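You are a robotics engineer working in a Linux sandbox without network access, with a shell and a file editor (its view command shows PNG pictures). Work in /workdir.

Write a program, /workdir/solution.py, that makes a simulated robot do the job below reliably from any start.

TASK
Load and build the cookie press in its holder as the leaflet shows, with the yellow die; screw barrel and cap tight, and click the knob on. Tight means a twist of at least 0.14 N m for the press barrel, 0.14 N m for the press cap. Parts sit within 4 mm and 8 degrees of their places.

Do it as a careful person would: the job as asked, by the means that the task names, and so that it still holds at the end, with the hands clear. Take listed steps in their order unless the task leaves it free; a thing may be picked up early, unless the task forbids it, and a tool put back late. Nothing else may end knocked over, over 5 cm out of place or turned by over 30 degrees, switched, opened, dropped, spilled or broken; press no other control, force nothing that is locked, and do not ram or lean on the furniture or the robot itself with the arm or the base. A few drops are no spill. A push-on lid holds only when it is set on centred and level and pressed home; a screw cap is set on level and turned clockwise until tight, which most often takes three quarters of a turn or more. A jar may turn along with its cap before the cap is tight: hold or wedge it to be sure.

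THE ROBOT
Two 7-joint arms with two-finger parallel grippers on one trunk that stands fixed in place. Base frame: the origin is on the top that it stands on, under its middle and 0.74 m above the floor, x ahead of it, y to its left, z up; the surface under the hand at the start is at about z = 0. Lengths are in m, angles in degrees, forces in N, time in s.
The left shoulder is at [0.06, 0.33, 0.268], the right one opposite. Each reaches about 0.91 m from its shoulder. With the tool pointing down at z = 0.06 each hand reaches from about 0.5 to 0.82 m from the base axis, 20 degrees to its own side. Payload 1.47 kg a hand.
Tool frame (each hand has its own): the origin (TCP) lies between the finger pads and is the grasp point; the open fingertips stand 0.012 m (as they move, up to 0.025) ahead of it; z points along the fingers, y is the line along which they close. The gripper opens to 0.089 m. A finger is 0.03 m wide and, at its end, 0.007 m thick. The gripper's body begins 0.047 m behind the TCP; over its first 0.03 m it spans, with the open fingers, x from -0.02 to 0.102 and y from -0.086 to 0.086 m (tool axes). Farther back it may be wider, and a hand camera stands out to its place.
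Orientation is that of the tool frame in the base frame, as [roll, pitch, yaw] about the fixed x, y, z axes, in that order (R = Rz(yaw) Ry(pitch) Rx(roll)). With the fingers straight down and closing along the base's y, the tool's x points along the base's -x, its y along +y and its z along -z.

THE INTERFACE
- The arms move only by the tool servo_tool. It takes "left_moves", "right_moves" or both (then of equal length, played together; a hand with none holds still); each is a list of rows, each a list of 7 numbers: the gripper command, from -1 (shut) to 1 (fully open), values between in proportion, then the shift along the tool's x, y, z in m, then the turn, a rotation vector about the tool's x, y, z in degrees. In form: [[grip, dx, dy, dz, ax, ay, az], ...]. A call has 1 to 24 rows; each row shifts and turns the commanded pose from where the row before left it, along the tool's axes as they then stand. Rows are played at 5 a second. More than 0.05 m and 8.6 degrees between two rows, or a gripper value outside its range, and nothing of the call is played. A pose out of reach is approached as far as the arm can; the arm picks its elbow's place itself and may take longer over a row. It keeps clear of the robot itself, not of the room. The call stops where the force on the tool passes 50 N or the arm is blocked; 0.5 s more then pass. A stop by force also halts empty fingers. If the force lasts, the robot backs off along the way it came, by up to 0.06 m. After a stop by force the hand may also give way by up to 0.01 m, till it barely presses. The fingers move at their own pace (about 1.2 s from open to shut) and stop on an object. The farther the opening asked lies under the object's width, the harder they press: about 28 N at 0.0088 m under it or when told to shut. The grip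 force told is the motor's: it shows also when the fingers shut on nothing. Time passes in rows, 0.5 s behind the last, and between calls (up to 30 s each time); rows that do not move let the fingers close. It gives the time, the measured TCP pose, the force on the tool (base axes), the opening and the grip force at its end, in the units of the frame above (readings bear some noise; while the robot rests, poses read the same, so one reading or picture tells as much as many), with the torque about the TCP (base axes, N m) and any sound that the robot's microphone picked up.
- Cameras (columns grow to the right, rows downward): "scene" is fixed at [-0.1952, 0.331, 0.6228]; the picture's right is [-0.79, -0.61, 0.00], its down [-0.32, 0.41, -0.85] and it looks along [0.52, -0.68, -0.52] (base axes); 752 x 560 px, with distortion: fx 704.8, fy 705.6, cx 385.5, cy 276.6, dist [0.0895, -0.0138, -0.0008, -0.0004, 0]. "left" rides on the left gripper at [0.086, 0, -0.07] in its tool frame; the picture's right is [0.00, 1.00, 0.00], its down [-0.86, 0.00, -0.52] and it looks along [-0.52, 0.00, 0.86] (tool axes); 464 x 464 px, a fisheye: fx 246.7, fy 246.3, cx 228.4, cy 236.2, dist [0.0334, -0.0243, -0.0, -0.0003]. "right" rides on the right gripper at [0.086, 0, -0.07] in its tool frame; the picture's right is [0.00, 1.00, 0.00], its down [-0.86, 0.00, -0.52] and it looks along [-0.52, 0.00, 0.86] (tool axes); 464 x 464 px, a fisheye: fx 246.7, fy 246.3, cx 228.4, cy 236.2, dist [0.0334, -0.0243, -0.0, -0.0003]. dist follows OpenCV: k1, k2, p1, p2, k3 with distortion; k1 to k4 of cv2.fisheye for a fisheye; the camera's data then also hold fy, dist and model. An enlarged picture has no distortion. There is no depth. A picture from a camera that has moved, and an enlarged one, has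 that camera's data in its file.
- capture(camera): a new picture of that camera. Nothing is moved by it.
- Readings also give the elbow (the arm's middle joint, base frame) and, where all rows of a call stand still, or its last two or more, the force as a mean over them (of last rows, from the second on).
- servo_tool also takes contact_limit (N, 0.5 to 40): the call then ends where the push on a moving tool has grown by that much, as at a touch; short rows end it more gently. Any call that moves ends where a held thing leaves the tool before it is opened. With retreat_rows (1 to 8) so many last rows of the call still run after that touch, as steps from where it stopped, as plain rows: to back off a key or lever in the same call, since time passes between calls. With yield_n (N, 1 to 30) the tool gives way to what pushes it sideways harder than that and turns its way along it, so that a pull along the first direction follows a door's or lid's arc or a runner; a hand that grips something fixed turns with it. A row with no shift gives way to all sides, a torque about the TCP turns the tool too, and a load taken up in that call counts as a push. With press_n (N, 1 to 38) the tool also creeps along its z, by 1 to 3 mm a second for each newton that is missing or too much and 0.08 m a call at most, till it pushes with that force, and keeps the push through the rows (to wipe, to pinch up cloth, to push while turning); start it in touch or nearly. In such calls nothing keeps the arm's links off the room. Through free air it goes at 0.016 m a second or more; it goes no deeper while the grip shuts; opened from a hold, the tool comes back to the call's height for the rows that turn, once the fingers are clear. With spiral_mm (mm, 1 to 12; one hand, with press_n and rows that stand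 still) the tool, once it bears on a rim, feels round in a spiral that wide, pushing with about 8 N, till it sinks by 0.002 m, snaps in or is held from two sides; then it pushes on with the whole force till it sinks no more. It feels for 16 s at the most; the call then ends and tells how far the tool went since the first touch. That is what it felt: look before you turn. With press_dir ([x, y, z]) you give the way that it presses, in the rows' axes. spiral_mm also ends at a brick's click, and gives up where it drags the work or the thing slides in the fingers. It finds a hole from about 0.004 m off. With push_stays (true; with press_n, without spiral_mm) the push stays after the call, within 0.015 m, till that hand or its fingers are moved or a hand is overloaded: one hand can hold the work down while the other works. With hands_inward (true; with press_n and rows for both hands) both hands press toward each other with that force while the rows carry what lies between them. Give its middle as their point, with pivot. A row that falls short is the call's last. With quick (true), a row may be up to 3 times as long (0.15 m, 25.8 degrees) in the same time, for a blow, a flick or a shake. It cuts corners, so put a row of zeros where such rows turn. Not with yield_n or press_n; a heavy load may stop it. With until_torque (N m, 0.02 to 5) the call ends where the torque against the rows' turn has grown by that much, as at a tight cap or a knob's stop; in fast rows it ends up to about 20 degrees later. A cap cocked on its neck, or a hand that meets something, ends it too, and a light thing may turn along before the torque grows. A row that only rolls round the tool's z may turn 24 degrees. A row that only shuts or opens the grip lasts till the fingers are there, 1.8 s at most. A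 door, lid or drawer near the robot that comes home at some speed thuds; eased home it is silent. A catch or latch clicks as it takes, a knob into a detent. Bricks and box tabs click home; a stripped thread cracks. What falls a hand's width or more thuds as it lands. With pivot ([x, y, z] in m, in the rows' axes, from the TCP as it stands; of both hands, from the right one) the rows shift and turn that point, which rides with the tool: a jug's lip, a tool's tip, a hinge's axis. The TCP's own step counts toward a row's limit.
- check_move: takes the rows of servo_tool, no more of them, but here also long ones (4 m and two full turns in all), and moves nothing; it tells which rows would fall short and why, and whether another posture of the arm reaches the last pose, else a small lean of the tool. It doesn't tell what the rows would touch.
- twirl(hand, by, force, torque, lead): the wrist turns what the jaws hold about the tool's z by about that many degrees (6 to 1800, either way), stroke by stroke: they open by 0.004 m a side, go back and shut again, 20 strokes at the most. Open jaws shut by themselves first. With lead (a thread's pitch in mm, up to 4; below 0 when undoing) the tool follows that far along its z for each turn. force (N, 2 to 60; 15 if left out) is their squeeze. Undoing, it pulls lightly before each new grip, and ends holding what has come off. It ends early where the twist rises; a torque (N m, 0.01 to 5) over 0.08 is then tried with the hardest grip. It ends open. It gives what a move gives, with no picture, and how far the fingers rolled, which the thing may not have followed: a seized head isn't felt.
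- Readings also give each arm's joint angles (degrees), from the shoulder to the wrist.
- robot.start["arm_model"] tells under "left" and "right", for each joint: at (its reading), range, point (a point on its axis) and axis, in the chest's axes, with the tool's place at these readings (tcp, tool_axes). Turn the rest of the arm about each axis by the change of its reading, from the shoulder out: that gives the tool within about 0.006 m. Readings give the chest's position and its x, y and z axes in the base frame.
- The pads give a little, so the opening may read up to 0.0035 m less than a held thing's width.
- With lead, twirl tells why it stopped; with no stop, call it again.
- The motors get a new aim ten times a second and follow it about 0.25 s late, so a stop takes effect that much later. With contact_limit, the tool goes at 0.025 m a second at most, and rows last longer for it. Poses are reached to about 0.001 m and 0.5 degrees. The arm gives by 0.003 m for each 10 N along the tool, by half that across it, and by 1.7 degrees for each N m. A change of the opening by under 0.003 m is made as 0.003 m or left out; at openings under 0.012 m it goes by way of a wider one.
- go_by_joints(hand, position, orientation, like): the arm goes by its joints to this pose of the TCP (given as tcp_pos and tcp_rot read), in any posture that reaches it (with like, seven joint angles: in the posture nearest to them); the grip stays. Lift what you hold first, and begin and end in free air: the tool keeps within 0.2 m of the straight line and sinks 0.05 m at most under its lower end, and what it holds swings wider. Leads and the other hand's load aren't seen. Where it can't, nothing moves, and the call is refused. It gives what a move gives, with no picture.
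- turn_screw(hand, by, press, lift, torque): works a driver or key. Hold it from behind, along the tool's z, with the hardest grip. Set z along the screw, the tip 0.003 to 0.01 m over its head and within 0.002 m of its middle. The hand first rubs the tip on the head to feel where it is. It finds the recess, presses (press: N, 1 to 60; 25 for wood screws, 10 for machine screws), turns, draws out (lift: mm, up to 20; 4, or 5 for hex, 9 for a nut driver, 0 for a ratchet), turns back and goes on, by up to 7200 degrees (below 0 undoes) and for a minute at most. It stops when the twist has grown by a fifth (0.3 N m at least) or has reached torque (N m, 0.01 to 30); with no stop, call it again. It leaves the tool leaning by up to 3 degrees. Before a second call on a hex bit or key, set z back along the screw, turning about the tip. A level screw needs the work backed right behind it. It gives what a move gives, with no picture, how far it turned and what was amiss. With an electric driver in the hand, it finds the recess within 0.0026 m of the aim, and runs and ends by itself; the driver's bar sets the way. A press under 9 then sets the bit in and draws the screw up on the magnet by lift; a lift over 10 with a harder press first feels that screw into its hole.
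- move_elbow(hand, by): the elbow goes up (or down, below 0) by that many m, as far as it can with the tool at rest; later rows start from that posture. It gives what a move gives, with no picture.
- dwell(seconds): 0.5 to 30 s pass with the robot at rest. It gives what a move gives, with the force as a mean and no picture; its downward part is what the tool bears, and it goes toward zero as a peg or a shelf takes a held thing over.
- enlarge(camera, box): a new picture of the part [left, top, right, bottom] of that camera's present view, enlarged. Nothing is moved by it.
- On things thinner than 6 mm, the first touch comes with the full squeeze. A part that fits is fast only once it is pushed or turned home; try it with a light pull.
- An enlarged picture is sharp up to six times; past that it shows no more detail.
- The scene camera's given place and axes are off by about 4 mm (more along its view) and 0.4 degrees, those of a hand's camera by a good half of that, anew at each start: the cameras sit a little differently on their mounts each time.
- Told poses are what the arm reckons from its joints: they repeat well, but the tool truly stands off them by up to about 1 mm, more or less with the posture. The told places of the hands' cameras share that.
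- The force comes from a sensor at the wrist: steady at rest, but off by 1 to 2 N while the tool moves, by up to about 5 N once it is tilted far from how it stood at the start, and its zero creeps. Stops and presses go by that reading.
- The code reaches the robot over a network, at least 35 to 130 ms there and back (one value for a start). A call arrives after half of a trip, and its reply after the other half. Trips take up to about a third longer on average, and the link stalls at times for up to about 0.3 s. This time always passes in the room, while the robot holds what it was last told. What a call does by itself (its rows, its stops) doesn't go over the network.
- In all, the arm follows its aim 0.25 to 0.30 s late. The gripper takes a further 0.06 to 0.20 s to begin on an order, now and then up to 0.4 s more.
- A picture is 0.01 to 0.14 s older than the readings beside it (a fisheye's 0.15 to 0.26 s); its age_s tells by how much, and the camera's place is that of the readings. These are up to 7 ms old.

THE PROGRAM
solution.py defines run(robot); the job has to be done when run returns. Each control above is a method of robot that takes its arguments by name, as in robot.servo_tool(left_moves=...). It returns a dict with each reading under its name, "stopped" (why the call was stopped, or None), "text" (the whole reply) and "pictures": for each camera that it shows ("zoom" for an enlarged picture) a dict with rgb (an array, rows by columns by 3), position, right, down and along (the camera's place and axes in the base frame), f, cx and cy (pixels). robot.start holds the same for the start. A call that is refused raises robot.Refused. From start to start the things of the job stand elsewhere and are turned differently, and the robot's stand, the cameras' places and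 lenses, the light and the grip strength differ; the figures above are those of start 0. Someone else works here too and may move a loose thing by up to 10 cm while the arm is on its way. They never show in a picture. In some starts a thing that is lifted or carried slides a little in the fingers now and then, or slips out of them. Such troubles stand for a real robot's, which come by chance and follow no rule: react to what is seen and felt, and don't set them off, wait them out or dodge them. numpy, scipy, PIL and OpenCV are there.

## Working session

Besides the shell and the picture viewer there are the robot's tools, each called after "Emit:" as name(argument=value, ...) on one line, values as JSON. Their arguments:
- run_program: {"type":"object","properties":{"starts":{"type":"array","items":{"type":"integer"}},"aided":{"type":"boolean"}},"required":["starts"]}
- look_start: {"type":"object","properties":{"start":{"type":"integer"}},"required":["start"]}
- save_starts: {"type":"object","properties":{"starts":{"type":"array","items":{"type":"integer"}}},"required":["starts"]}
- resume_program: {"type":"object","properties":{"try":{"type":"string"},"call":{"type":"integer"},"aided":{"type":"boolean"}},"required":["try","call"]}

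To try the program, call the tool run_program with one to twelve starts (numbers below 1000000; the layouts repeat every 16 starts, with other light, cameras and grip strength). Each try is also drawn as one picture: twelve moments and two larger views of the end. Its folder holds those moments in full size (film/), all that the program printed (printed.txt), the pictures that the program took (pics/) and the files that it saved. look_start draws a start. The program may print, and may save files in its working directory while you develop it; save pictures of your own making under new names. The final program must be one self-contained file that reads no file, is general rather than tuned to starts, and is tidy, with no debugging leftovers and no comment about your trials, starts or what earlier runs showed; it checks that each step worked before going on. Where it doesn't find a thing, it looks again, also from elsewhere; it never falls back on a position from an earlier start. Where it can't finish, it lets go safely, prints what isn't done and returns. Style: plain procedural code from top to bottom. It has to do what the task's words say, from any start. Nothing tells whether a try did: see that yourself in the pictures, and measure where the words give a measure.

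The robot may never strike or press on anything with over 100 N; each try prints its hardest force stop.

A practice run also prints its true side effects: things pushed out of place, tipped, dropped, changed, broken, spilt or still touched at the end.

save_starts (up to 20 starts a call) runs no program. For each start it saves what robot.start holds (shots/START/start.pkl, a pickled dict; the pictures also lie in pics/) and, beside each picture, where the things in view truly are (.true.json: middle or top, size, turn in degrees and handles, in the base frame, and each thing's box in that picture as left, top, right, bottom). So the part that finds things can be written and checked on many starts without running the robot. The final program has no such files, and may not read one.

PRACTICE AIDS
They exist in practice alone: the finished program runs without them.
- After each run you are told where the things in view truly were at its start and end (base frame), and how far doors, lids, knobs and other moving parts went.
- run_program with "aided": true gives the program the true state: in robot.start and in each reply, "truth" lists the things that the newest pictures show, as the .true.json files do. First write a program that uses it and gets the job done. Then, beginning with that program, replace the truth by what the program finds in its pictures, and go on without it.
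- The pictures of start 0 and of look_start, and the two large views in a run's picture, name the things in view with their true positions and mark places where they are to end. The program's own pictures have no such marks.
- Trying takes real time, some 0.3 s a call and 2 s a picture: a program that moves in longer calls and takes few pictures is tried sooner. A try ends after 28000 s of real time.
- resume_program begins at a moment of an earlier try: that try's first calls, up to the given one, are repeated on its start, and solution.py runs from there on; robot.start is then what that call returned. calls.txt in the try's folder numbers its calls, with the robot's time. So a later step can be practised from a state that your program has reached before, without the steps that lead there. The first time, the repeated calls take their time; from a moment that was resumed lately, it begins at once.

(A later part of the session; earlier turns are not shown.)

Emit:
run_program(starts=[7,11,12,13,14,15], aided=true)

```text
start 7: the program ran to its end; ended at 1258 s after 800 calls; force stops 0; side effects: none; picture: runs/033_start7/film.png
truly, at the start (base frame, m): press ring middle [0.113, -0.016, 0.011], turned 45.0 degrees; press die middle [0.111, -0.196, 0.004], turned 34.0 degrees; cocoa dough middle [0.473, -0.043, 0.014], turned 165.0 degrees; vanilla dough middle [0.388, -0.301, 0.014], turned 178.0 degrees; press piston middle [0.362, -0.363, 0.035], turned -39.0 degrees; press barrel middle [0.246, -0.18, 0.022], turned 63.0 degrees; press cap middle [0.28, -0.353, 0.008], turned -155.0 degrees; press knob middle [0.208, -0.363, 0.012], turned -77.0 degrees; leaflet middle [0.621, -0.163, 0.133], turned -90.0 degrees; press die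 middle [0.343, 0.01, 0.004], turned -90.0 degrees; round mould cup middle [0.408, 0.145, 0.015], turned -90.0 degrees; hexagon mould cup middle [0.328, 0.145, 0.015], turned -106.0 degrees; mould button middle [0.438, 0.23, 0.008], turned -90.0 degrees; press die middle [0.258, 0.01, 0.004], turned -90.0 degrees; square mould cup middle [0.248, 0.153, 0.015], turned -98.0 degrees; leaflet middle [0.622, 0.34, 0.133], turned -90.0 degrees
truly, at the end (base frame, m): press ring middle [0.329, -0.19, 0.023], turned 150.0 degrees; press die middle [0.329, -0.191, 0.02], turned -180.0 degrees; cocoa dough middle [0.473, -0.043, 0.014], turned 165.0 degrees; vanilla dough middle [0.388, -0.301, 0.014], turned 178.0 degrees; press piston middle [0.362, -0.363, 0.035], turned -39.0 degrees; press barrel middle [0.195, -0.233, 0.044], turned 62.0 degrees; press cap middle [0.28, -0.353, 0.008], turned -155.0 degrees; press knob middle [0.208, -0.363, 0.012], turned -77.0 degrees; leaflet middle [0.622, 0.34, 0.133], turned -90.0 degrees; mould button middle [0.438, 0.23, 0.008], turned -90.0 degrees; mould spring middle [0.243, 0.33, 0.01], turned -90.0 degrees; mould button middle [0.243, 0.27, 0.008], turned -90.0 degrees; round mould cup middle [0.408, 0.145, 0.015], turned -90.0 degrees; hexagon mould cup middle [0.328, 0.145, 0.015], turned -106.0 degrees; mould button middle [0.243, 0.212, 0.008], turned -90.0 degrees; square stamp middle [0.408, 0.527, 0.032], turned -81.0 degrees
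The barrel has slipped out
Looking for the barrel
Looking for the barrel
Looking for the barrel
Looking for the barrel
Looking for the barrel
Looking for the barrel
Looking for the barrel
Looking for the barrel
Looking for the barrel
Looking for the barrel
Looking for the barrel
Looking for the barrel
Looking for the barrel
Looking for the barrel
Looking for the barrel
Looking for the barrel
Looking for the barrel
Looking for the barrel
Looking for the barrel
Looking for the barrel
Looking for the barrel
Not fitted: barrel, cocoa, vanilla, piston, cap, knob

start 11: the program ran to its end; ended at 853 s after 575 calls; force stops 0; side effects: none; picture: runs/033_start11/film.png
truly, at the start (base frame, m): press ring middle [0.173, -0.149, 0.011], turned 8.0 degrees; press die middle [0.264, -0.085, 0.004], turned 157.0 degrees; cocoa dough middle [0.392, -0.148, 0.014], turned -108.0 degrees; vanilla dough middle [0.189, -0.282, 0.014], turned 43.0 degrees; press piston middle [0.273, -0.374, 0.035], turned 162.0 degrees; press barrel middle [0.387, 0.01, 0.022], turned 158.0 degrees; press cap middle [0.417, -0.273, 0.008], turned -145.0 degrees; press knob middle [0.188, -0.356, 0.012], turned -51.0 degrees; leaflet middle [0.576, -0.161, 0.133], turned -90.0 degrees; press die middle [0.293, 0.01, 0.004], turned -90.0 degrees; round mould cup middle [0.358, 0.145, 0.015], turned -90.0 degrees; press die middle [0.208, 0.01, 0.004], turned -90.0 degrees; hexagon mould cup middle [0.278, 0.145, 0.015], turned -106.0 degrees; square mould cup middle [0.198, 0.153, 0.015], turned -98.0 degrees; mould button middle [0.388, 0.23, 0.008], turned -90.0 degrees
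truly, at the end (base frame, m): press ring middle [0.278, -0.19, 0.023], turned 148.0 degrees; press die middle [0.278, -0.19, 0.02], turned -140.0 degrees; cocoa dough middle [0.277, -0.19, 0.038], turned -118.0 degrees; vanilla dough middle [0.277, -0.191, 0.066], turned 134.0 degrees; press piston middle [0.278, -0.189, 0.115], turned -179.0 degrees; press barrel middle [0.278, -0.19, 0.069], turned 118.0 degrees; press cap middle [0.278, -0.19, 0.111], turned -146.0 degrees; press knob middle [0.278, -0.189, 0.152], turned -3.0 degrees; leaflet middle [0.572, 0.34, 0.133], turned -90.0 degrees; mould button middle [0.388, 0.23, 0.008], turned -90.0 degrees; round mould cup middle [0.358, 0.145, 0.015], turned -90.0 degrees; mould spring middle [0.193, 0.33, 0.01], turned -90.0 degrees; square stamp middle [0.358, 0.527, 0.032], turned -81.0 degrees; mould button middle [0.193, 0.27, 0.008], turned -90.0 degrees; hexagon mould cup middle [0.278, 0.145, 0.015], turned -106.0 degrees; round stamp middle [0.278, 0.535, 0.032], turned -90.0 degrees
The barrel's thread doesn't take; turning it end for end
The press is built.

start 12: the program ran to its end; ended at 866 s after 601 calls; force stops 0; side effects: none; picture: runs/033_start12/film.png
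truly, at the start (base frame, m): press ring middle [0.187, -0.106, 0.011], turned 106.0 degrees; press die middle [0.228, -0.207, 0.004], turned 31.0 degrees; cocoa dough middle [0.261, -0.121, 0.014], turned 48.0 degrees; vanilla dough middle [0.35, -0.334, 0.014], turned 153.0 degrees; press piston middle [0.19, -0.297, 0.035], turned -140.0 degrees; press barrel middle [0.424, -0.29, 0.022], turned -109.0 degrees; press cap middle [0.457, -0.15, 0.008], turned 162.0 degrees; press knob middle [0.32, -0.468, 0.012], turned 90.0 degrees; leaflet middle [0.622, -0.19, 0.133], turned -90.0 degrees; press die middle [0.343, 0.01, 0.004], turned -90.0 degrees; round mould cup middle [0.408, 0.145, 0.015], turned -90.0 degrees; press die middle [0.258, 0.01, 0.004], turned -90.0 degrees; hexagon mould cup middle [0.328, 0.145, 0.015], turned -106.0 degrees; mould button middle [0.438, 0.23, 0.008], turned -90.0 degrees; square mould cup middle [0.248, 0.153, 0.015], turned -98.0 degrees; mould button middle [0.243, 0.212, 0.008], turned -90.0 degrees
truly, at the end (base frame, m): press ring middle [0.328, -0.189, 0.023], turned 150.0 degrees; press die middle [0.328, -0.19, 0.02], turned 72.0 degrees; cocoa dough middle [0.329, -0.188, 0.038], turned -133.0 degrees; vanilla dough middle [0.327, -0.188, 0.066], turned 154.0 degrees; press piston middle [0.328, -0.189, 0.115], turned -147.0 degrees; press barrel middle [0.328, -0.189, 0.068], turned 81.0 degrees; press cap middle [0.328, -0.189, 0.11], turned 80.0 degrees; press knob middle [0.328, -0.189, 0.152], turned -62.0 degrees; leaflet middle [0.622, 0.34, 0.133], turned -90.0 degrees; mould button middle [0.438, 0.23, 0.008], turned -90.0 degrees; mould button middle [0.243, 0.27, 0.008], turned -90.0 degrees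; round mould cup middle [0.408, 0.145, 0.015], turned -90.0 degrees; hexagon mould cup middle [0.328, 0.145, 0.015], turned -106.0 degrees; mould button middle [0.243, 0.212, 0.008], turned -90.0 degrees; square stamp middle [0.408, 0.527, 0.032], turned -81.0 degrees; round stamp middle [0.328, 0.535, 0.032], turned -90.0 degrees
The barrel has slipped out
Looking for the barrel
The barrel's thread doesn't take; turning it end for end
The press is built.

start 13: the program ran to its end; ended at 748 s after 489 calls; force stops 0; side effects: none; picture: runs/033_start13/film.png
truly, at the start (base frame, m): press ring middle [0.226, -0.184, 0.011], turned -114.0 degrees; press die middle [0.389, -0.341, 0.004], turned 28.0 degrees; cocoa dough middle [0.38, -0.086, 0.014], turned 154.0 degrees; vanilla dough middle [0.196, -0.423, 0.014], turned -13.0 degrees; press piston middle [0.239, -0.065, 0.035], turned -86.0 degrees; press barrel middle [0.447, -0.216, 0.022], turned 6.0 degrees; press cap middle [0.396, -0.43, 0.008], turned -58.0 degrees; press knob middle [0.288, -0.323, 0.012], turned 175.0 degrees; leaflet middle [0.622, -0.19, 0.133], turned -90.0 degrees; press die middle [0.343, 0.01, 0.004], turned -90.0 degrees; round mould cup middle [0.408, 0.145, 0.015], turned -90.0 degrees; hexagon mould cup middle [0.328, 0.145, 0.015], turned -106.0 degrees; press die middle [0.258, 0.01, 0.004], turned -90.0 degrees; mould button middle [0.438, 0.23, 0.008], turned -90.0 degrees; square mould cup middle [0.248, 0.153, 0.015], turned -98.0 degrees; mould button middle [0.243, 0.212, 0.008], turned -90.0 degrees
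truly, at the end (base frame, m): press ring middle [0.328, -0.19, 0.023], turned -32.0 degrees; press die middle [0.328, -0.189, 0.02], turned 25.0 degrees; cocoa dough middle [0.328, -0.19, 0.038], turned 146.0 degrees; vanilla dough middle [0.329, -0.191, 0.066], turned 118.0 degrees; press piston middle [0.328, -0.189, 0.115], turned -85.0 degrees; press barrel middle [0.328, -0.19, 0.068], turned -85.0 degrees; press cap middle [0.328, -0.19, 0.11], turned -39.0 degrees; press knob middle [0.328, -0.189, 0.152], turned -170.0 degrees; leaflet middle [0.622, 0.34, 0.133], turned -90.0 degrees; mould button middle [0.438, 0.23, 0.008], turned -90.0 degrees; mould spring middle [0.243, 0.33, 0.01], turned -90.0 degrees; mould button middle [0.243, 0.27, 0.008], turned -90.0 degrees; round mould cup middle [0.408, 0.145, 0.015], turned -90.0 degrees; hexagon mould cup middle [0.328, 0.145, 0.015], turned -106.0 degrees; mould button middle [0.243, 0.212, 0.008], turned -90.0 degrees; square stamp middle [0.408, 0.527, 0.032], turned -81.0 degrees
The press is built.

start 14: the program ran to its end; ended at 63 s after 41 calls; force stops 1, the hardest at 50 N; side effects: none; picture: runs/033_start14/film.png
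truly, at the start (base frame, m): press ring middle [0.19, -0.165, 0.011], turned 70.0 degrees; press die middle [0.365, -0.217, 0.004], turned -175.0 degrees; cocoa dough middle [0.395, -0.296, 0.014], turned -109.0 degrees; vanilla dough middle [0.209, -0.412, 0.014], turned -9.0 degrees; press piston middle [0.368, -0.003, 0.035], turned -54.0 degrees; press barrel middle [0.342, -0.09, 0.022], turned 93.0 degrees; press cap middle [0.327, -0.378, 0.008], turned -27.0 degrees; press knob middle [0.161, -0.083, 0.012], turned -115.0 degrees; leaflet middle [0.572, -0.14, 0.133], turned -90.0 degrees; press die middle [0.293, 0.06, 0.004], turned -90.0 degrees; round mould cup middle [0.358, 0.195, 0.015], turned -90.0 degrees; hexagon mould cup middle [0.278, 0.195, 0.015], turned -106.0 degrees; press die middle [0.208, 0.06, 0.004], turned -90.0 degrees; mould button middle [0.388, 0.28, 0.008], turned -90.0 degrees; square mould cup middle [0.198, 0.203, 0.015], turned -98.0 degrees; leaflet middle [0.572, 0.39, 0.133], turned -90.0 degrees
truly, at the end (base frame, m): press ring middle [0.19, -0.165, 0.011], turned 70.0 degrees; press die middle [0.365, -0.217, 0.004], turned -175.0 degrees; cocoa dough middle [0.395, -0.296, 0.014], turned -109.0 degrees; vanilla dough middle [0.209, -0.412, 0.014], turned -9.0 degrees; press piston middle [0.368, -0.003, 0.035], turned -54.0 degrees; press barrel middle [0.342, -0.09, 0.022], turned 93.0 degrees; press cap middle [0.327, -0.378, 0.008], turned -27.0 degrees; press knob middle [0.161, -0.083, 0.012], turned -115.0 degrees; leaflet middle [0.572, 0.39, 0.133], turned -90.0 degrees; mould button middle [0.388, 0.28, 0.008], turned -90.0 degrees; round mould cup middle [0.358, 0.195, 0.015], turned -90.0 degrees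; hexagon mould cup middle [0.278, 0.195, 0.015], turned -106.0 degrees; mould button middle [0.193, 0.32, 0.008], turned -90.0 degrees; mould spring middle [0.193, 0.38, 0.01], turned -90.0 degrees; mould button middle [0.193, 0.262, 0.008], turned -90.0 degrees; square mould cup middle [0.198, 0.203, 0.015], turned -98.0 degrees
Not fitted: ring, die, barrel, cocoa, vanilla, piston, cap, knob

start 15: the program ran to its end; ended at 4087 s after 2448 calls; force stops 0; side effects: none; picture: runs/033_start15/film.png
truly, at the start (base frame, m): press ring middle [0.182, -0.285, 0.011], turned 58.0 degrees; press die middle [0.389, -0.084, 0.004], turned -33.0 degrees; cocoa dough middle [0.288, -0.298, 0.014], turned -39.0 degrees; vanilla dough middle [0.215, -0.364, 0.014], turned -155.0 degrees; press piston middle [0.298, -0.409, 0.035], turned -51.0 degrees; press barrel middle [0.471, 0.009, 0.022], turned 93.0 degrees; press cap middle [0.195, -0.079, 0.008], turned -157.0 degrees; press die middle [0.343, 0.01, 0.004], turned -90.0 degrees; leaflet middle [0.583, -0.268, 0.133], turned -92.0 degrees; round mould cup middle [0.408, 0.145, 0.015], turned -90.0 degrees; hexagon mould cup middle [0.328, 0.145, 0.015], turned -106.0 degrees; press die middle [0.258, 0.01, 0.004], turned -90.0 degrees; mould button middle [0.438, 0.23, 0.008], turned -90.0 degrees; square mould cup middle [0.248, 0.153, 0.015], turned -98.0 degrees; mould button middle [0.243, 0.212, 0.008], turned -90.0 degrees; leaflet middle [0.622, 0.34, 0.133], turned -90.0 degrees
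truly, at the end (base frame, m): press ring middle [0.328, -0.19, 0.023], turned 147.0 degrees; press die middle [0.328, -0.189, 0.02], turned -4.0 degrees; cocoa dough middle [0.328, -0.191, 0.038], turned 81.0 degrees; vanilla dough middle [0.328, -0.191, 0.066], turned 178.0 degrees; press piston middle [0.329, -0.19, 0.115], turned -6.0 degrees; press barrel middle [0.328, -0.19, 0.068], turned -62.0 degrees; press cap middle [0.328, -0.19, 0.11], turned 158.0 degrees; press knob middle [0.118, -0.424, 0.012], turned 62.0 degrees; leaflet middle [0.622, 0.34, 0.133], turned -90.0 degrees; mould button middle [0.438, 0.23, 0.008], turned -90.0 degrees; mould spring middle [0.243, 0.33, 0.01], turned -90.0 degrees; mould button middle [0.243, 0.27, 0.008], turned -90.0 degrees; round mould cup middle [0.408, 0.145, 0.015], turned -90.0 degrees; hexagon mould cup middle [0.328, 0.145, 0.015], turned -106.0 degrees; mould button middle [0.243, 0.212, 0.008], turned -90.0 degrees; square stamp middle [0.408, 0.527, 0.032], turned -81.0 degrees
he knob
Drawing the knob into the open
Looking for the knob
Drawing the knob into the open
Looking for the knob
Drawing the knob into the open
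Looking for the knob
Drawing the knob into the open
Looking for the knob
Drawing the knob into the open
Looking for the knob
Drawing the knob into the open
Looking for the knob
Drawing the knob into the open
Looking for the knob
Drawing the knob into the open
Looking for the knob
Drawing the knob into the open
Looking for the knob
Drawing the knob into the open
Looking for the knob
Drawing the knob into the open
Looking for the knob
Drawing the knob into the open
Looking for the knob
Drawing the knob into the open
Looking for the knob
Drawing the knob into the open
Looking for the knob
Drawing the knob into the open
Looking for the knob
Drawing the knob into the open
Looking for the knob
Drawing the knob into the open
Looking for the knob
Drawing the knob into the open
Looking for the knob
Drawing the knob into the open
Looking for the knob
Drawing the knob into the open
Looking for the knob
Drawing the knob into the open
Looking for the knob
Drawing the knob into the open
Looking for the knob
Drawing the knob into the open
Looking for the knob
Drawing the knob into the open
Looking for the knob
Drawing the knob into the open
Looking for the knob
Drawing the knob into the open
Looking for the knob
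Drawing the knob into the open
Looking for the knob
Drawing the knob into the open
Looking for the knob
Drawing the knob into the open
Looking for the knob
Drawing the knob into the open
Looking for the knob
Drawing the knob into the open
Looking for the knob
Drawing the knob into the open
Looking for the knob
Drawing the knob into the open
Looking for the knob
Drawing the knob into the open
Looking for the knob
Drawing the knob into the open
Looking for the knob
Drawing the knob into the open
Looking for the knob
Drawing the knob into the open
Looking for the knob
Drawing the knob into the open
Looking for the knob
Drawing the knob into the open
Looking for the knob
Drawing the knob into the open
Looking for the knob
Drawing the knob into the open
Looking for the knob
Drawing the knob into the open
Looking for the knob
Drawing the knob into the open
Looking for the knob
Drawing the knob into the open
Looking for the knob
Drawing the knob into the open
Looking for the knob
Drawing the knob into the open
Looking for the knob
Drawing the knob into the open
Looking for the knob
Drawing the knob into the open
Not fitted: knob
```

```bash
cd /workdir; cut -c1-260 runs/033_start14/log.txt | head -30; cat runs/033_start14/calls.txt | tr '\n' ';'
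```

```text
[12] NO WAY right [-29. -54.  25. 138.  20.  92.  77.] [ 120   10 -120   55    0  110    0]
[17] STOPPED go_by_joints stopped (right hand): the force on the tool passed its limit at 50 N (the readings are from after the stop); the commanded pose is now the measured one
[41] NO WAY right [-39. -46.  24. 136.  18.  88.  92.] [ 120   10 -120   55    0  110    0]
[41] NO WAY right [-39. -46.  24. 136.  18.  88.  92.] [ 120   10 -120   55    0  110    0]
[41] PRINT Not fitted: ring, die, barrel, cocoa, vanilla, piston, cap, knob
1 2.2 s go_by_joints;2 4.3 s go_by_joints;3 5.2 s servo_tool;4 8.9 s go_by_joints;5 12.7 s go_by_joints;6 12.7 s capture;7 14.6 s go_by_joints;8 14.7 s capture;9 17.4 s go_by_joints;10 17.4 s capture;11 20.0 s go_by_joints;12 20.1 s capture;13 24.1 s go_by_joints;14 25.4 s go_by_joints;15 27.1 s go_by_joints;16 28.5 s go_by_joints;17 29.9 s go_by_joints;18 30.7 s servo_tool;19 33.2 s go_by_joints;20 34.8 s go_by_joints;21 36.6 s go_by_joints;22 38.3 s go_by_joints;23 40.0 s go_by_joints;24 41.4 s go_by_joints;25 41.4 s capture;26 43.4 s go_by_joints;27 43.4 s capture;28 46.1 s go_by_joints;29 46.2 s capture;30 48.7 s go_by_joints;31 48.8 s capture;32 49.7 s servo_tool;33 52.8 s go_by_joints;34 55.8 s go_by_joints;35 55.9 s capture;36 57.9 s go_by_joints;37 57.9 s capture;38 60.6 s go_by_joints;39 60.7 s capture;40 63.2 s go_by_joints;41 63.3 s capture;
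```

View /workdir/runs/033_start14/film.png

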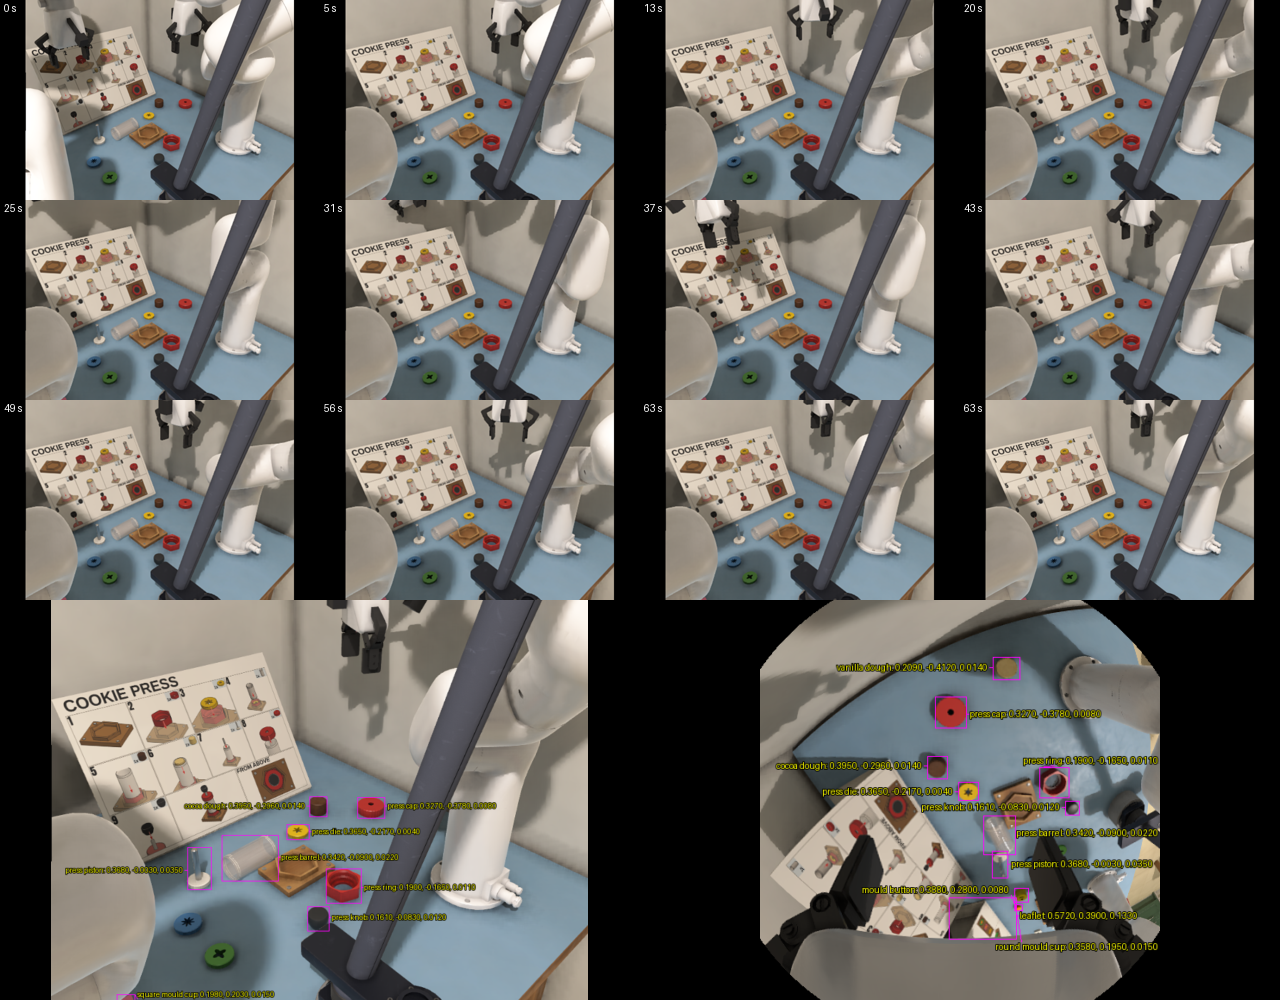

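```bash
cd /workdir; wc -l src/*.py; cat src/a_head.py src/b_arm.py
```

```text
   62 src/a_head.py
  185 src/b_arm.py
  128 src/c_move.py
  131 src/d_see.py
  115 src/e_fit.py
  226 src/f_find.py
  243 src/g_plan.py
  311 src/h_hold.py
  464 src/i_build.py
  129 src/z_debug.py
 1994 total
"""Loads and builds the cookie press in its holder.

The parts are found in the hand cameras' pictures and fitted in the leaflet's order. One hand, the
builder, fits them all from straight above. A part that it can't take that way (it lies on its side,
or stands too near the wall or the robot) is first set upright on a free spot.
Lengths are in m, angles in degrees, forces in N.
"""
import cv2
import numpy as np
from scipy import ndimage
from scipy.optimize import least_squares
from scipy.spatial.transform import Rotation

HANDS = ("right", "left")
OTHER = {"left": "right", "right": "left"}
PARKED = {"left": [0, -30, 0, 130, 0, 80, 0], "right": [120, 10, -120, 55, 0, 110, 0]}
SWIVELS = (0, -25, 25, -50, 50, -80, 80)
UP = np.array([0.0, 0.0, 1.0])
FULL_OPENING = 0.089
LEAFLET_WIDTH = 0.42
FOLDED = np.array([0.0, 0.0, 0.0, 180.0, 0.0, 0.0, 0.0])

# The arm's links as capsules (link, from, to, radius), measured from its foot in the posture FOLDED.
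LINKS = [
    (0, (0, 0, 0.0), (0, 0, 0.15), 0.052),
    (1, (0, 0, 0.19), (0, 0, 0.267), 0.052),
    (2, (0, 0.075, 0.267), (0, 0.075, 0.37), 0.052),
    (2, (0, 0.035, 0.395), (0, 0, 0.42), 0.05),
    (3, (0, 0, 0.46), (0.01, 0.03, 0.51), 0.05),
    (3, (0.03, 0.025, 0.54), (0.0525, 0.015, 0.56), 0.052),
    (4, (0.0525, -0.08, 0.56), (0.12, -0.06, 0.49), 0.055),
    (4, (0.13, -0.01, 0.46), (0.13, 0, 0.39), 0.047),
    (5, (0.13, -0.02, 0.35), (0.13, -0.055, 0.30), 0.036),
    (5, (0.13, -0.058, 0.26), (0.13, -0.06, 0.2185), 0.04),
    (6, (0.13, 0, 0.2185), (0.206, 0, 0.215), 0.044),
    (6, (0.17, 0, 0.19), (0.206, 0, 0.15), 0.042),
]
# The mast between the arms as balls (x, y, z, radius).
MAST = [(0, 0, 0.02, 0.055), (0, 0, 0.065, 0.045), (0.035, 0, 0.11, 0.04), (-0.06, 0, 0.11, 0.045)] + [
    (0, 0, z, 0.03) for z in np.arange(0.11, 0.9, 0.04)]

# What the program knows so far: the robot, its last readings and the things on the table.
S = {}


def turn(axis, degrees):
    """Rotation matrix (or a stack of them) about a unit axis."""
    return Rotation.from_rotvec(np.radians(np.asarray(degrees, float))[..., None] * np.asarray(axis, float)).as_matrix()


def unit(vector):
    return vector / np.linalg.norm(vector, axis=-1, keepdims=True)


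def angle_between(a, b):
    return np.degrees(np.arccos(np.clip(np.sum(unit(a) * unit(b), axis=-1), -1, 1)))


def tool_axes(yaw, lean=0.0):
    """The tool pointing down with its camera toward yaw; a lean above 0 lowers the camera."""
    return turn(UP, yaw) @ turn([0, 1, 0], lean) @ np.diag([1.0, -1.0, -1.0])


# ---------------------------------------------------------------- the arms' geometry

def link_frames(points, axes, change):
    """How each link is turned and shifted by a change of the joint angles (one change a row)."""
    R = np.tile(np.eye(3), (len(change), 1, 1))
    t = np.zeros((len(change), 3))
    frames = [(R, t)]
    for i in range(7):
        pivot = R @ points[i] + t
        R = R @ turn(axes[i], change[:, i])
        t = pivot - R @ points[i]
        frames.append((R, t))
    return frames


def learn_arm(hand):
    """Restates the robot's arm model in the posture FOLDED and covers the links with balls."""
    start = S["robot"].start
    model = start["arm_model"][hand]
    points = np.array(model["point"]) + start["chest position"]
    axes = unit(np.array(model["axis"]))
    frames = [(R[0], t[0]) for R, t in link_frames(points, axes, (FOLDED - model["at"])[None])]
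    R, t = frames[7]
    arm = {"points": np.array([Ri @ p + ti for (Ri, ti), p in zip(frames, points)]),
           "axes": np.array([Ri @ a for (Ri, _), a in zip(frames, axes)]),
           "tcp": R @ (np.array(model["tcp"]) + start["chest position"]) + t,
           "tool": R @ Rotation.from_matrix(np.array(model["tool_axes"]).T).as_matrix()}
    # The joints keep off their stops, and neither the elbow nor the wrist is stretched straight.
    arm["low"], arm["high"] = (np.array(model["range"]) + np.c_[[8, 8, 8, 42, 8, 8, 5], [-8, -8, -8, -3, -8, -8, -5]]).T
    arm["low"][5] = 10
    arm["foot"] = arm["points"][0] * [1, 1, 0]
    balls = []
    for link, a, b, radius in LINKS:
        count = int(np.linalg.norm(np.subtract(a, b)) / 0.045) + 2
        balls += [(link, *(arm["foot"] + p), radius) for p in np.linspace(a, b, count)]
    arm["balls"] = np.array(balls)
    return arm


def forward(hand, q):
    """TCP places, tool axes and link frames for a stack of postures."""
    arm = S["arm"][hand]
    frames = link_frames(arm["points"], arm["axes"], np.atleast_2d(q) - FOLDED)
    R, t = frames[7]
    return R @ arm["tcp"] + t, R @ arm["tool"], frames


def inverse(hand, p, R, q, joints=range(7), rounds=10):
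    """Postures near q that reach the poses (p, R) by the given joints, and which of them are sound."""
    arm, joints, q = S["arm"][hand], list(joints), np.array(q, float)
    for _ in range(rounds):
        tcp, tool, frames = forward(hand, q)
        error = np.c_[p - tcp, 0.3 * Rotation.from_matrix(R @ tool.transpose(0, 2, 1)).as_rotvec()]
        axes = np.stack([frames[i][0] @ arm["axes"][i] for i in joints], 1)
        points = np.stack([frames[i][0] @ arm["points"][i] + frames[i][1] for i in joints], 1)
        J = np.concatenate([np.cross(axes, tcp[:, None] - points), 0.3 * axes], 2)
        step = (J @ np.linalg.solve(J.transpose(0, 2, 1) @ J + 2e-5 * np.eye(6), error[..., None]))[..., 0]
        q[:, joints] += np.degrees(step / np.maximum(1, np.abs(step).max(1, keepdims=True) / 0.5))
    q[:, 6] = (q[:, 6] + 180) % 360 - 180
    return q, (np.linalg.norm(error, axis=1) < 0.001) & np.all((q > arm["low"]) & (q < arm["high"]), axis=1)


def postures(hand, p, R, swivels=SWIVELS):
    """Postures with the elbow up or swung aside for each pose: (index of the pose, posture)."""
    arm = S["arm"][hand]
    index = np.repeat(np.arange(len(R)), len(swivels))
    p, R = np.broadcast_to(p, (len(R), 3))[index], R[index]
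    wrist = p - 0.25 * R[:, :, 2] - arm["foot"]
    bearing = np.degrees(np.arctan2(wrist[:, 1], wrist[:, 0]))
    roll = (bearing - np.degrees(np.arctan2(R[:, 0, 1], -R[:, 1, 1])) + 180) % 360 - 180
    sense = np.sign(arm["axes"][0, 2])
    q = np.tile([0.0, 0, 0, 135, 0, 45, 0], (len(index), 1))
    q[:, 2] = np.tile(swivels, len(index) // len(swivels))
    q[:, 0], q[:, 6] = sense * bearing - q[:, 2], sense * roll
    q, sound = inverse(hand, p, R, q, joints=(0, 1, 3, 4, 5, 6), rounds=14)
    return index[sound], q[sound]


def tip_reach(opening):
    """How far the fingertips stand ahead of the TCP: they swing on links of 55 mm."""
    return np.sqrt(0.055 ** 2 - (opening / 2 - 0.009) ** 2) - 0.030


def hand_balls(opening):
    """The gripper as balls (x, y, z, radius) in the tool frame; the first 18 are the fingers' ends."""
    tip, y = tip_reach(opening), opening / 2
    sides = (-1, 1)
    balls = [(x, s * (y + r - 0.0005), tip - back, r) for s in sides for x in (-0.0115, 0, 0.0115)
             for back, r in ((0.0035, 0.004), (0.012, 0.0045), (0.023, 0.0055))]
    for s in sides:
        balls += [(x, s * (y + 0.008), tip - 0.036, 0.009) for x in (-0.008, 0.008)]
        balls += [(0, s * (y + 0.017), tip - 0.048, 0.013), (0, s * (y + 0.026), tip - 0.062, 0.015),
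                  (0, s * 0.033, -0.068, 0.021), (0, s * 0.026, -0.097, 0.03), (0, s * 0.042, -0.14, 0.014),
                  (-0.037, s * 0.01, -0.11, 0.02)]
    balls += [(0, 0, -0.068, 0.022), (0, 0, -0.13, 0.04), (0.086, 0, -0.074, 0.022), (0.058, 0, -0.097, 0.012)]
    return np.array(balls)


def arm_balls(hand, frames):
    balls = S["arm"][hand]["balls"]
    links = balls[:, 0].astype(int)
    centres = np.stack([frames[k][0] @ p + frames[k][1] for k, p in zip(links, balls[:, 1:4])], 1)
    return centres, balls[:, 4], links


def robot_balls(hand, q, opening=FULL_OPENING):
    """An arm and its gripper in one posture, as balls in the base frame."""
    tcp, tool, frames = forward(hand, q)
    centres, radii, _ = arm_balls(hand, frames)
    gripper = hand_balls(opening)
    return np.r_[np.c_[centres[0], radii], np.c_[gripper[:, :3] @ tool[0].T + tcp[0], gripper[:, 3]]]


def berth(hand, q, opening=FULL_OPENING):
    """The room round an arm that the other arm has to keep out of."""
    return robot_balls(hand, q, opening) + [0, 0, 0, 0.023]


def gap_to_balls(centres, radii, others, other_radii):
    square = (np.sum(centres ** 2, -1)[..., None] + np.sum(others ** 2, -1)[..., None, :]
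              - 2 * centres @ np.swapaxes(others, -1, -2))
    return (np.sqrt(np.maximum(square, 0)) - radii[:, None] - other_radii).min(axis=(1, 2))


def gap_to_room(centres, radii):
    """Least distance from the balls to the walls and the leaflets, each bounded by planes."""
    gap = np.full(len(centres), 1.0)
    for planes in S["walls"] + S["leaflets"]:
        gap = np.minimum(gap, ((centres @ planes[:, :3].T - planes[:, 3]).max(2) - radii).min(1))
    return gap


def gap_to_posts(centres, radii, posts):
    """Least distance from the balls to upright cylinders (x, y, radius, height)."""
    gap = np.full(len(centres), 1.0)
    for x, y, radius, height in posts:
        aside = np.hypot(centres[..., 0] - x, centres[..., 1] - y) - radius
        above = centres[..., 2] - height
        outside = np.hypot(np.maximum(aside, 0), np.maximum(above, 0)) + np.minimum(np.maximum(aside, above), 0)
        gap = np.minimum(gap, (outside - radii).min(1))
    return gap


def clearances(hand, q, balls, posts, other, floor=0.0):
    """Room to spare, a row for each kind of obstacle and a column for each posture; below 0 is too close.

    balls are the gripper and its load, posts the things on the table, other the other arm's balls.
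    """
    tcp, tool, frames = forward(hand, q)
    centres, radii, links = arm_balls(hand, frames)
    gripper = np.einsum("nij,kj->nki", tool, balls[:, :3]) + tcp[:, None]
    end = np.concatenate([centres[:, links >= 5], gripper[:, 18:]], 1)
    end_radii = np.r_[radii[links >= 5], balls[18:, 3]]
    moving = np.concatenate([centres[:, links >= 2], gripper], 1)
    moving_radii = np.r_[radii[links >= 2], balls[:, 3]]
    mast = np.array(MAST)
    gaps = [gap_to_room(centres[:, links >= 2], radii[links >= 2]) - 0.015,
            gap_to_room(gripper, balls[:, 3]) - 0.005,
            gap_to_posts(gripper, balls[:, 3], posts) - 0.002,
            gap_to_posts(centres[:, links >= 4], radii[links >= 4], posts) - 0.015,
            (centres[:, links >= 4, 2] - radii[links >= 4]).min(1) - 0.03,
            gap_to_balls(end, end_radii, centres[:, links <= 2], radii[links <= 2]) - 0.008,
            gap_to_balls(gripper[:, :18], balls[:18, 3], centres[:, links == 0], radii[links == 0]) - 0.012,
            gap_to_balls(moving, moving_radii, mast[:, :3], mast[:, 3]) - 0.008,
            gap_to_balls(moving, moving_radii, other[:, :3], other[:, 3]) - 0.012]
    if floor:
        gaps.append((gripper[..., 2] - balls[:, 3]).min(1) - floor)
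    else:
        body = len(hand_balls(0.0))
        gaps.append((gripper[:, 18:body, 2] - balls[18:body, 3]).min(1) - 0.005)
    return np.array(gaps)


def clearance(hand, q, *scene):
    return clearances(hand, q, *scene).min(0)


def wedge(middle, back, width):
    """A leaflet on its stand, as planes (normal, offset), from the middle of its front edge."""
    side = np.cross(UP, back)
    face = -0.892 * back + 0.452 * UP
    return np.array([[*face, face @ middle], [*UP, 0.268], [*side, side @ middle + width / 2],
                     [*-side, -side @ middle + width / 2], [*back, back @ middle + 0.2]])
```

```bash
cd /workdir; cat src/c_move.py
```

```text
# ---------------------------------------------------------------- moving

def call(control, **arguments):
    """Calls one of the robot's controls and keeps its readings."""
    reply = getattr(S["robot"], control)(**arguments)
    if "left_tcp_pos" in reply:
        S["now"] = reply
    return reply


def tool_pose(hand):
    angles = S["now"][hand + "_tcp_rot"]
    return np.array(S["now"][hand + "_tcp_pos"]), Rotation.from_euler("xyz", angles, degrees=True).as_matrix()


def posture(hand):
    return np.array(S["now"][hand + "_joint angles"])


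def opening(hand):
    return S["now"][hand + "_width"]


def play(hand, steps, **options):
    """Plays steps (shift, turn) with the present grip; returns why it was stopped, or None."""
    rows = [[S["grip"][hand]] + [float(x) for x in step] for step in steps]
    for first in range(0, len(rows), 24):
        reply = call("servo_tool", **{hand + "_moves": rows[first:first + 24]}, **options)
        if reply["stopped"]:
            return reply["stopped"]
    return None


def set_grip(hand, width, rows=1):
    S["grip"][hand] = float(np.clip(2 * width / FULL_OPENING - 1, -1, 1))
    play(hand, np.zeros((rows, 6)))


def straight_steps(hand, p, R, pace):
    p0, R0 = tool_pose(hand)
    swing = Rotation.from_matrix(R0.T @ R).as_rotvec(degrees=True)
    count = int(max(np.linalg.norm(p - p0) / pace, np.linalg.norm(swing) / 8)) + 1
    axes = R0 @ Rotation.from_rotvec(np.arange(count)[:, None] * swing / count, degrees=True).as_matrix()
    return [np.r_[Ri.T @ (p - p0), swing] / count for Ri in axes]


def move(hand, p, R=None, pace=0.025, **options):
    """Moves the tool along a straight line; returns why it was stopped, or None."""
    return play(hand, straight_steps(hand, p, tool_pose(hand)[1] if R is None else R, pace), **options)


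def align(hand, p, R):
    """Moves the tool to a near pose and takes out what error is left; tells whether it is there."""
    for _ in range(4):
        p0, R0 = tool_pose(hand)
        if np.linalg.norm(p - p0) < 0.0003 and Rotation.from_matrix(R0.T @ R).magnitude() < 0.005:
            break
        if move(hand, p, R):
            break
    return np.linalg.norm(p - tool_pose(hand)[0]) < 0.002


def is_clear(hand, corners, scene, need):
    """Which of some routes, given by their corner postures (route, corner, joint), keep the room needed."""
    share = np.linspace(0, 1, 26)[1:, None]
    q = corners[:, :-1, None] * (1 - share) + corners[:, 1:, None] * share
    return np.all(clearances(hand, q.reshape(-1, 7), *scene) >= need, axis=0).reshape(len(corners), -1).all(1)


def find_route(hand, goal, balls, posts, direct):
    """Corner postures of a clear way through joint space that keeps the hand up, or None."""
    start = posture(hand)
    tcp, tool, _ = forward(hand, [start, goal])
    lowest = (np.einsum("nj,kj->nk", tool[:, 2], balls[:, :3]) + tcp[:, 2:] - balls[:, 3]).min()
    scene = balls, posts, other_arm(hand), max(min(S["headroom"], lowest - 0.006), 0.001)
    need = np.minimum(0.003, clearances(hand, [start, goal], *scene).min(1, keepdims=True) - 0.001)
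    if direct and is_clear(hand, np.array([[start, goal]]), scene, need)[0]:
        return [goal]
    for shares, spread in (([0.5], 8), ([0.5], 18), ([0.1, 0.9], 12), ([0.5], 30), ([0.1, 0.9], 22), ([0.2, 0.8], 35)):
        vias = start + np.array(shares)[:, None] * (goal - start)
        vias = vias + S["random"].normal(size=(400, len(shares), 7)) * spread * [1, 1, 1, 1, 1, 1, 2.5]
        vias = np.clip(vias, S["arm"][hand]["low"], S["arm"][hand]["high"])
        vias = vias[clearance(hand, vias.reshape(-1, 7), *scene).reshape(400, -1).min(1) > 0.01][:60]
        if len(vias):
            routes = np.concatenate([np.tile(start, (len(vias), 1, 1)), vias, np.tile(goal, (len(vias), 1, 1))], 1)
            length = np.linalg.norm(np.diff(routes, axis=1) * [1, 1, 1, 1, 1, 1, 0.4], axis=2).sum(1)
            length[~is_clear(hand, routes, scene, need)] = np.inf
            if np.isfinite(length.min()):
                return list(routes[np.argmin(length), 1:])
    return None


def other_arm(hand):
    """The other arm as it stands now."""
    return berth(OTHER[hand], posture(OTHER[hand]), opening(OTHER[hand]))


def follow(hand, route):
    """Takes the arm along a route in short legs, shorter with a load; returns why it was stopped, or None."""
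    for corner in route:
        start = posture(hand)
        length = np.linalg.norm(np.diff(forward(hand, np.linspace(start, corner, 8))[0], axis=0), axis=1).sum()
        count = int(max(*np.abs(corner - start) / [35, 35, 35, 35, 45, 45, 170], length / 0.07 if S["held"] else 0)) + 1
        for q in np.linspace(start, corner, count + 1)[1:]:
            tcp, tool, _ = forward(hand, q)
            angles = Rotation.from_matrix(tool[0]).as_euler("xyz", degrees=True)
            t0, p0, q0 = S["now"]["time_s"], tool_pose(hand)[0], posture(hand)  # DEBUG
            reply = call("go_by_joints", hand=hand, position=tcp[0].tolist(), orientation=angles.tolist(), like=q.tolist())
            debug('  leg %.0f mm %.0f deg %.2f s' % (np.linalg.norm(tcp[0] - p0) * 1000, np.abs(q - q0).max(), reply["time_s"] - t0)) if S["held"] else 0  # DEBUG
            if reply["stopped"]:
                return reply["stopped"]
    return None


def travel(hand, goal, balls, posts):
    """Takes the arm to a posture through free air; tells whether it got there. If there is no way, plans shun that posture."""
    for direct in (True, False, False):
        route = find_route(hand, np.asarray(goal, float), balls, posts, direct)
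        try:
            if route:
                return not follow(hand, route)
        except S["robot"].Refused:
            debug('REFUSED', hand, np.round(posture(hand)), np.round(goal))  # DEBUG
            continue
    debug('NO WAY', hand, np.round(posture(hand)), np.round(goal))  # DEBUG
    S["shunned"][hand].append(goal)
    return False
```

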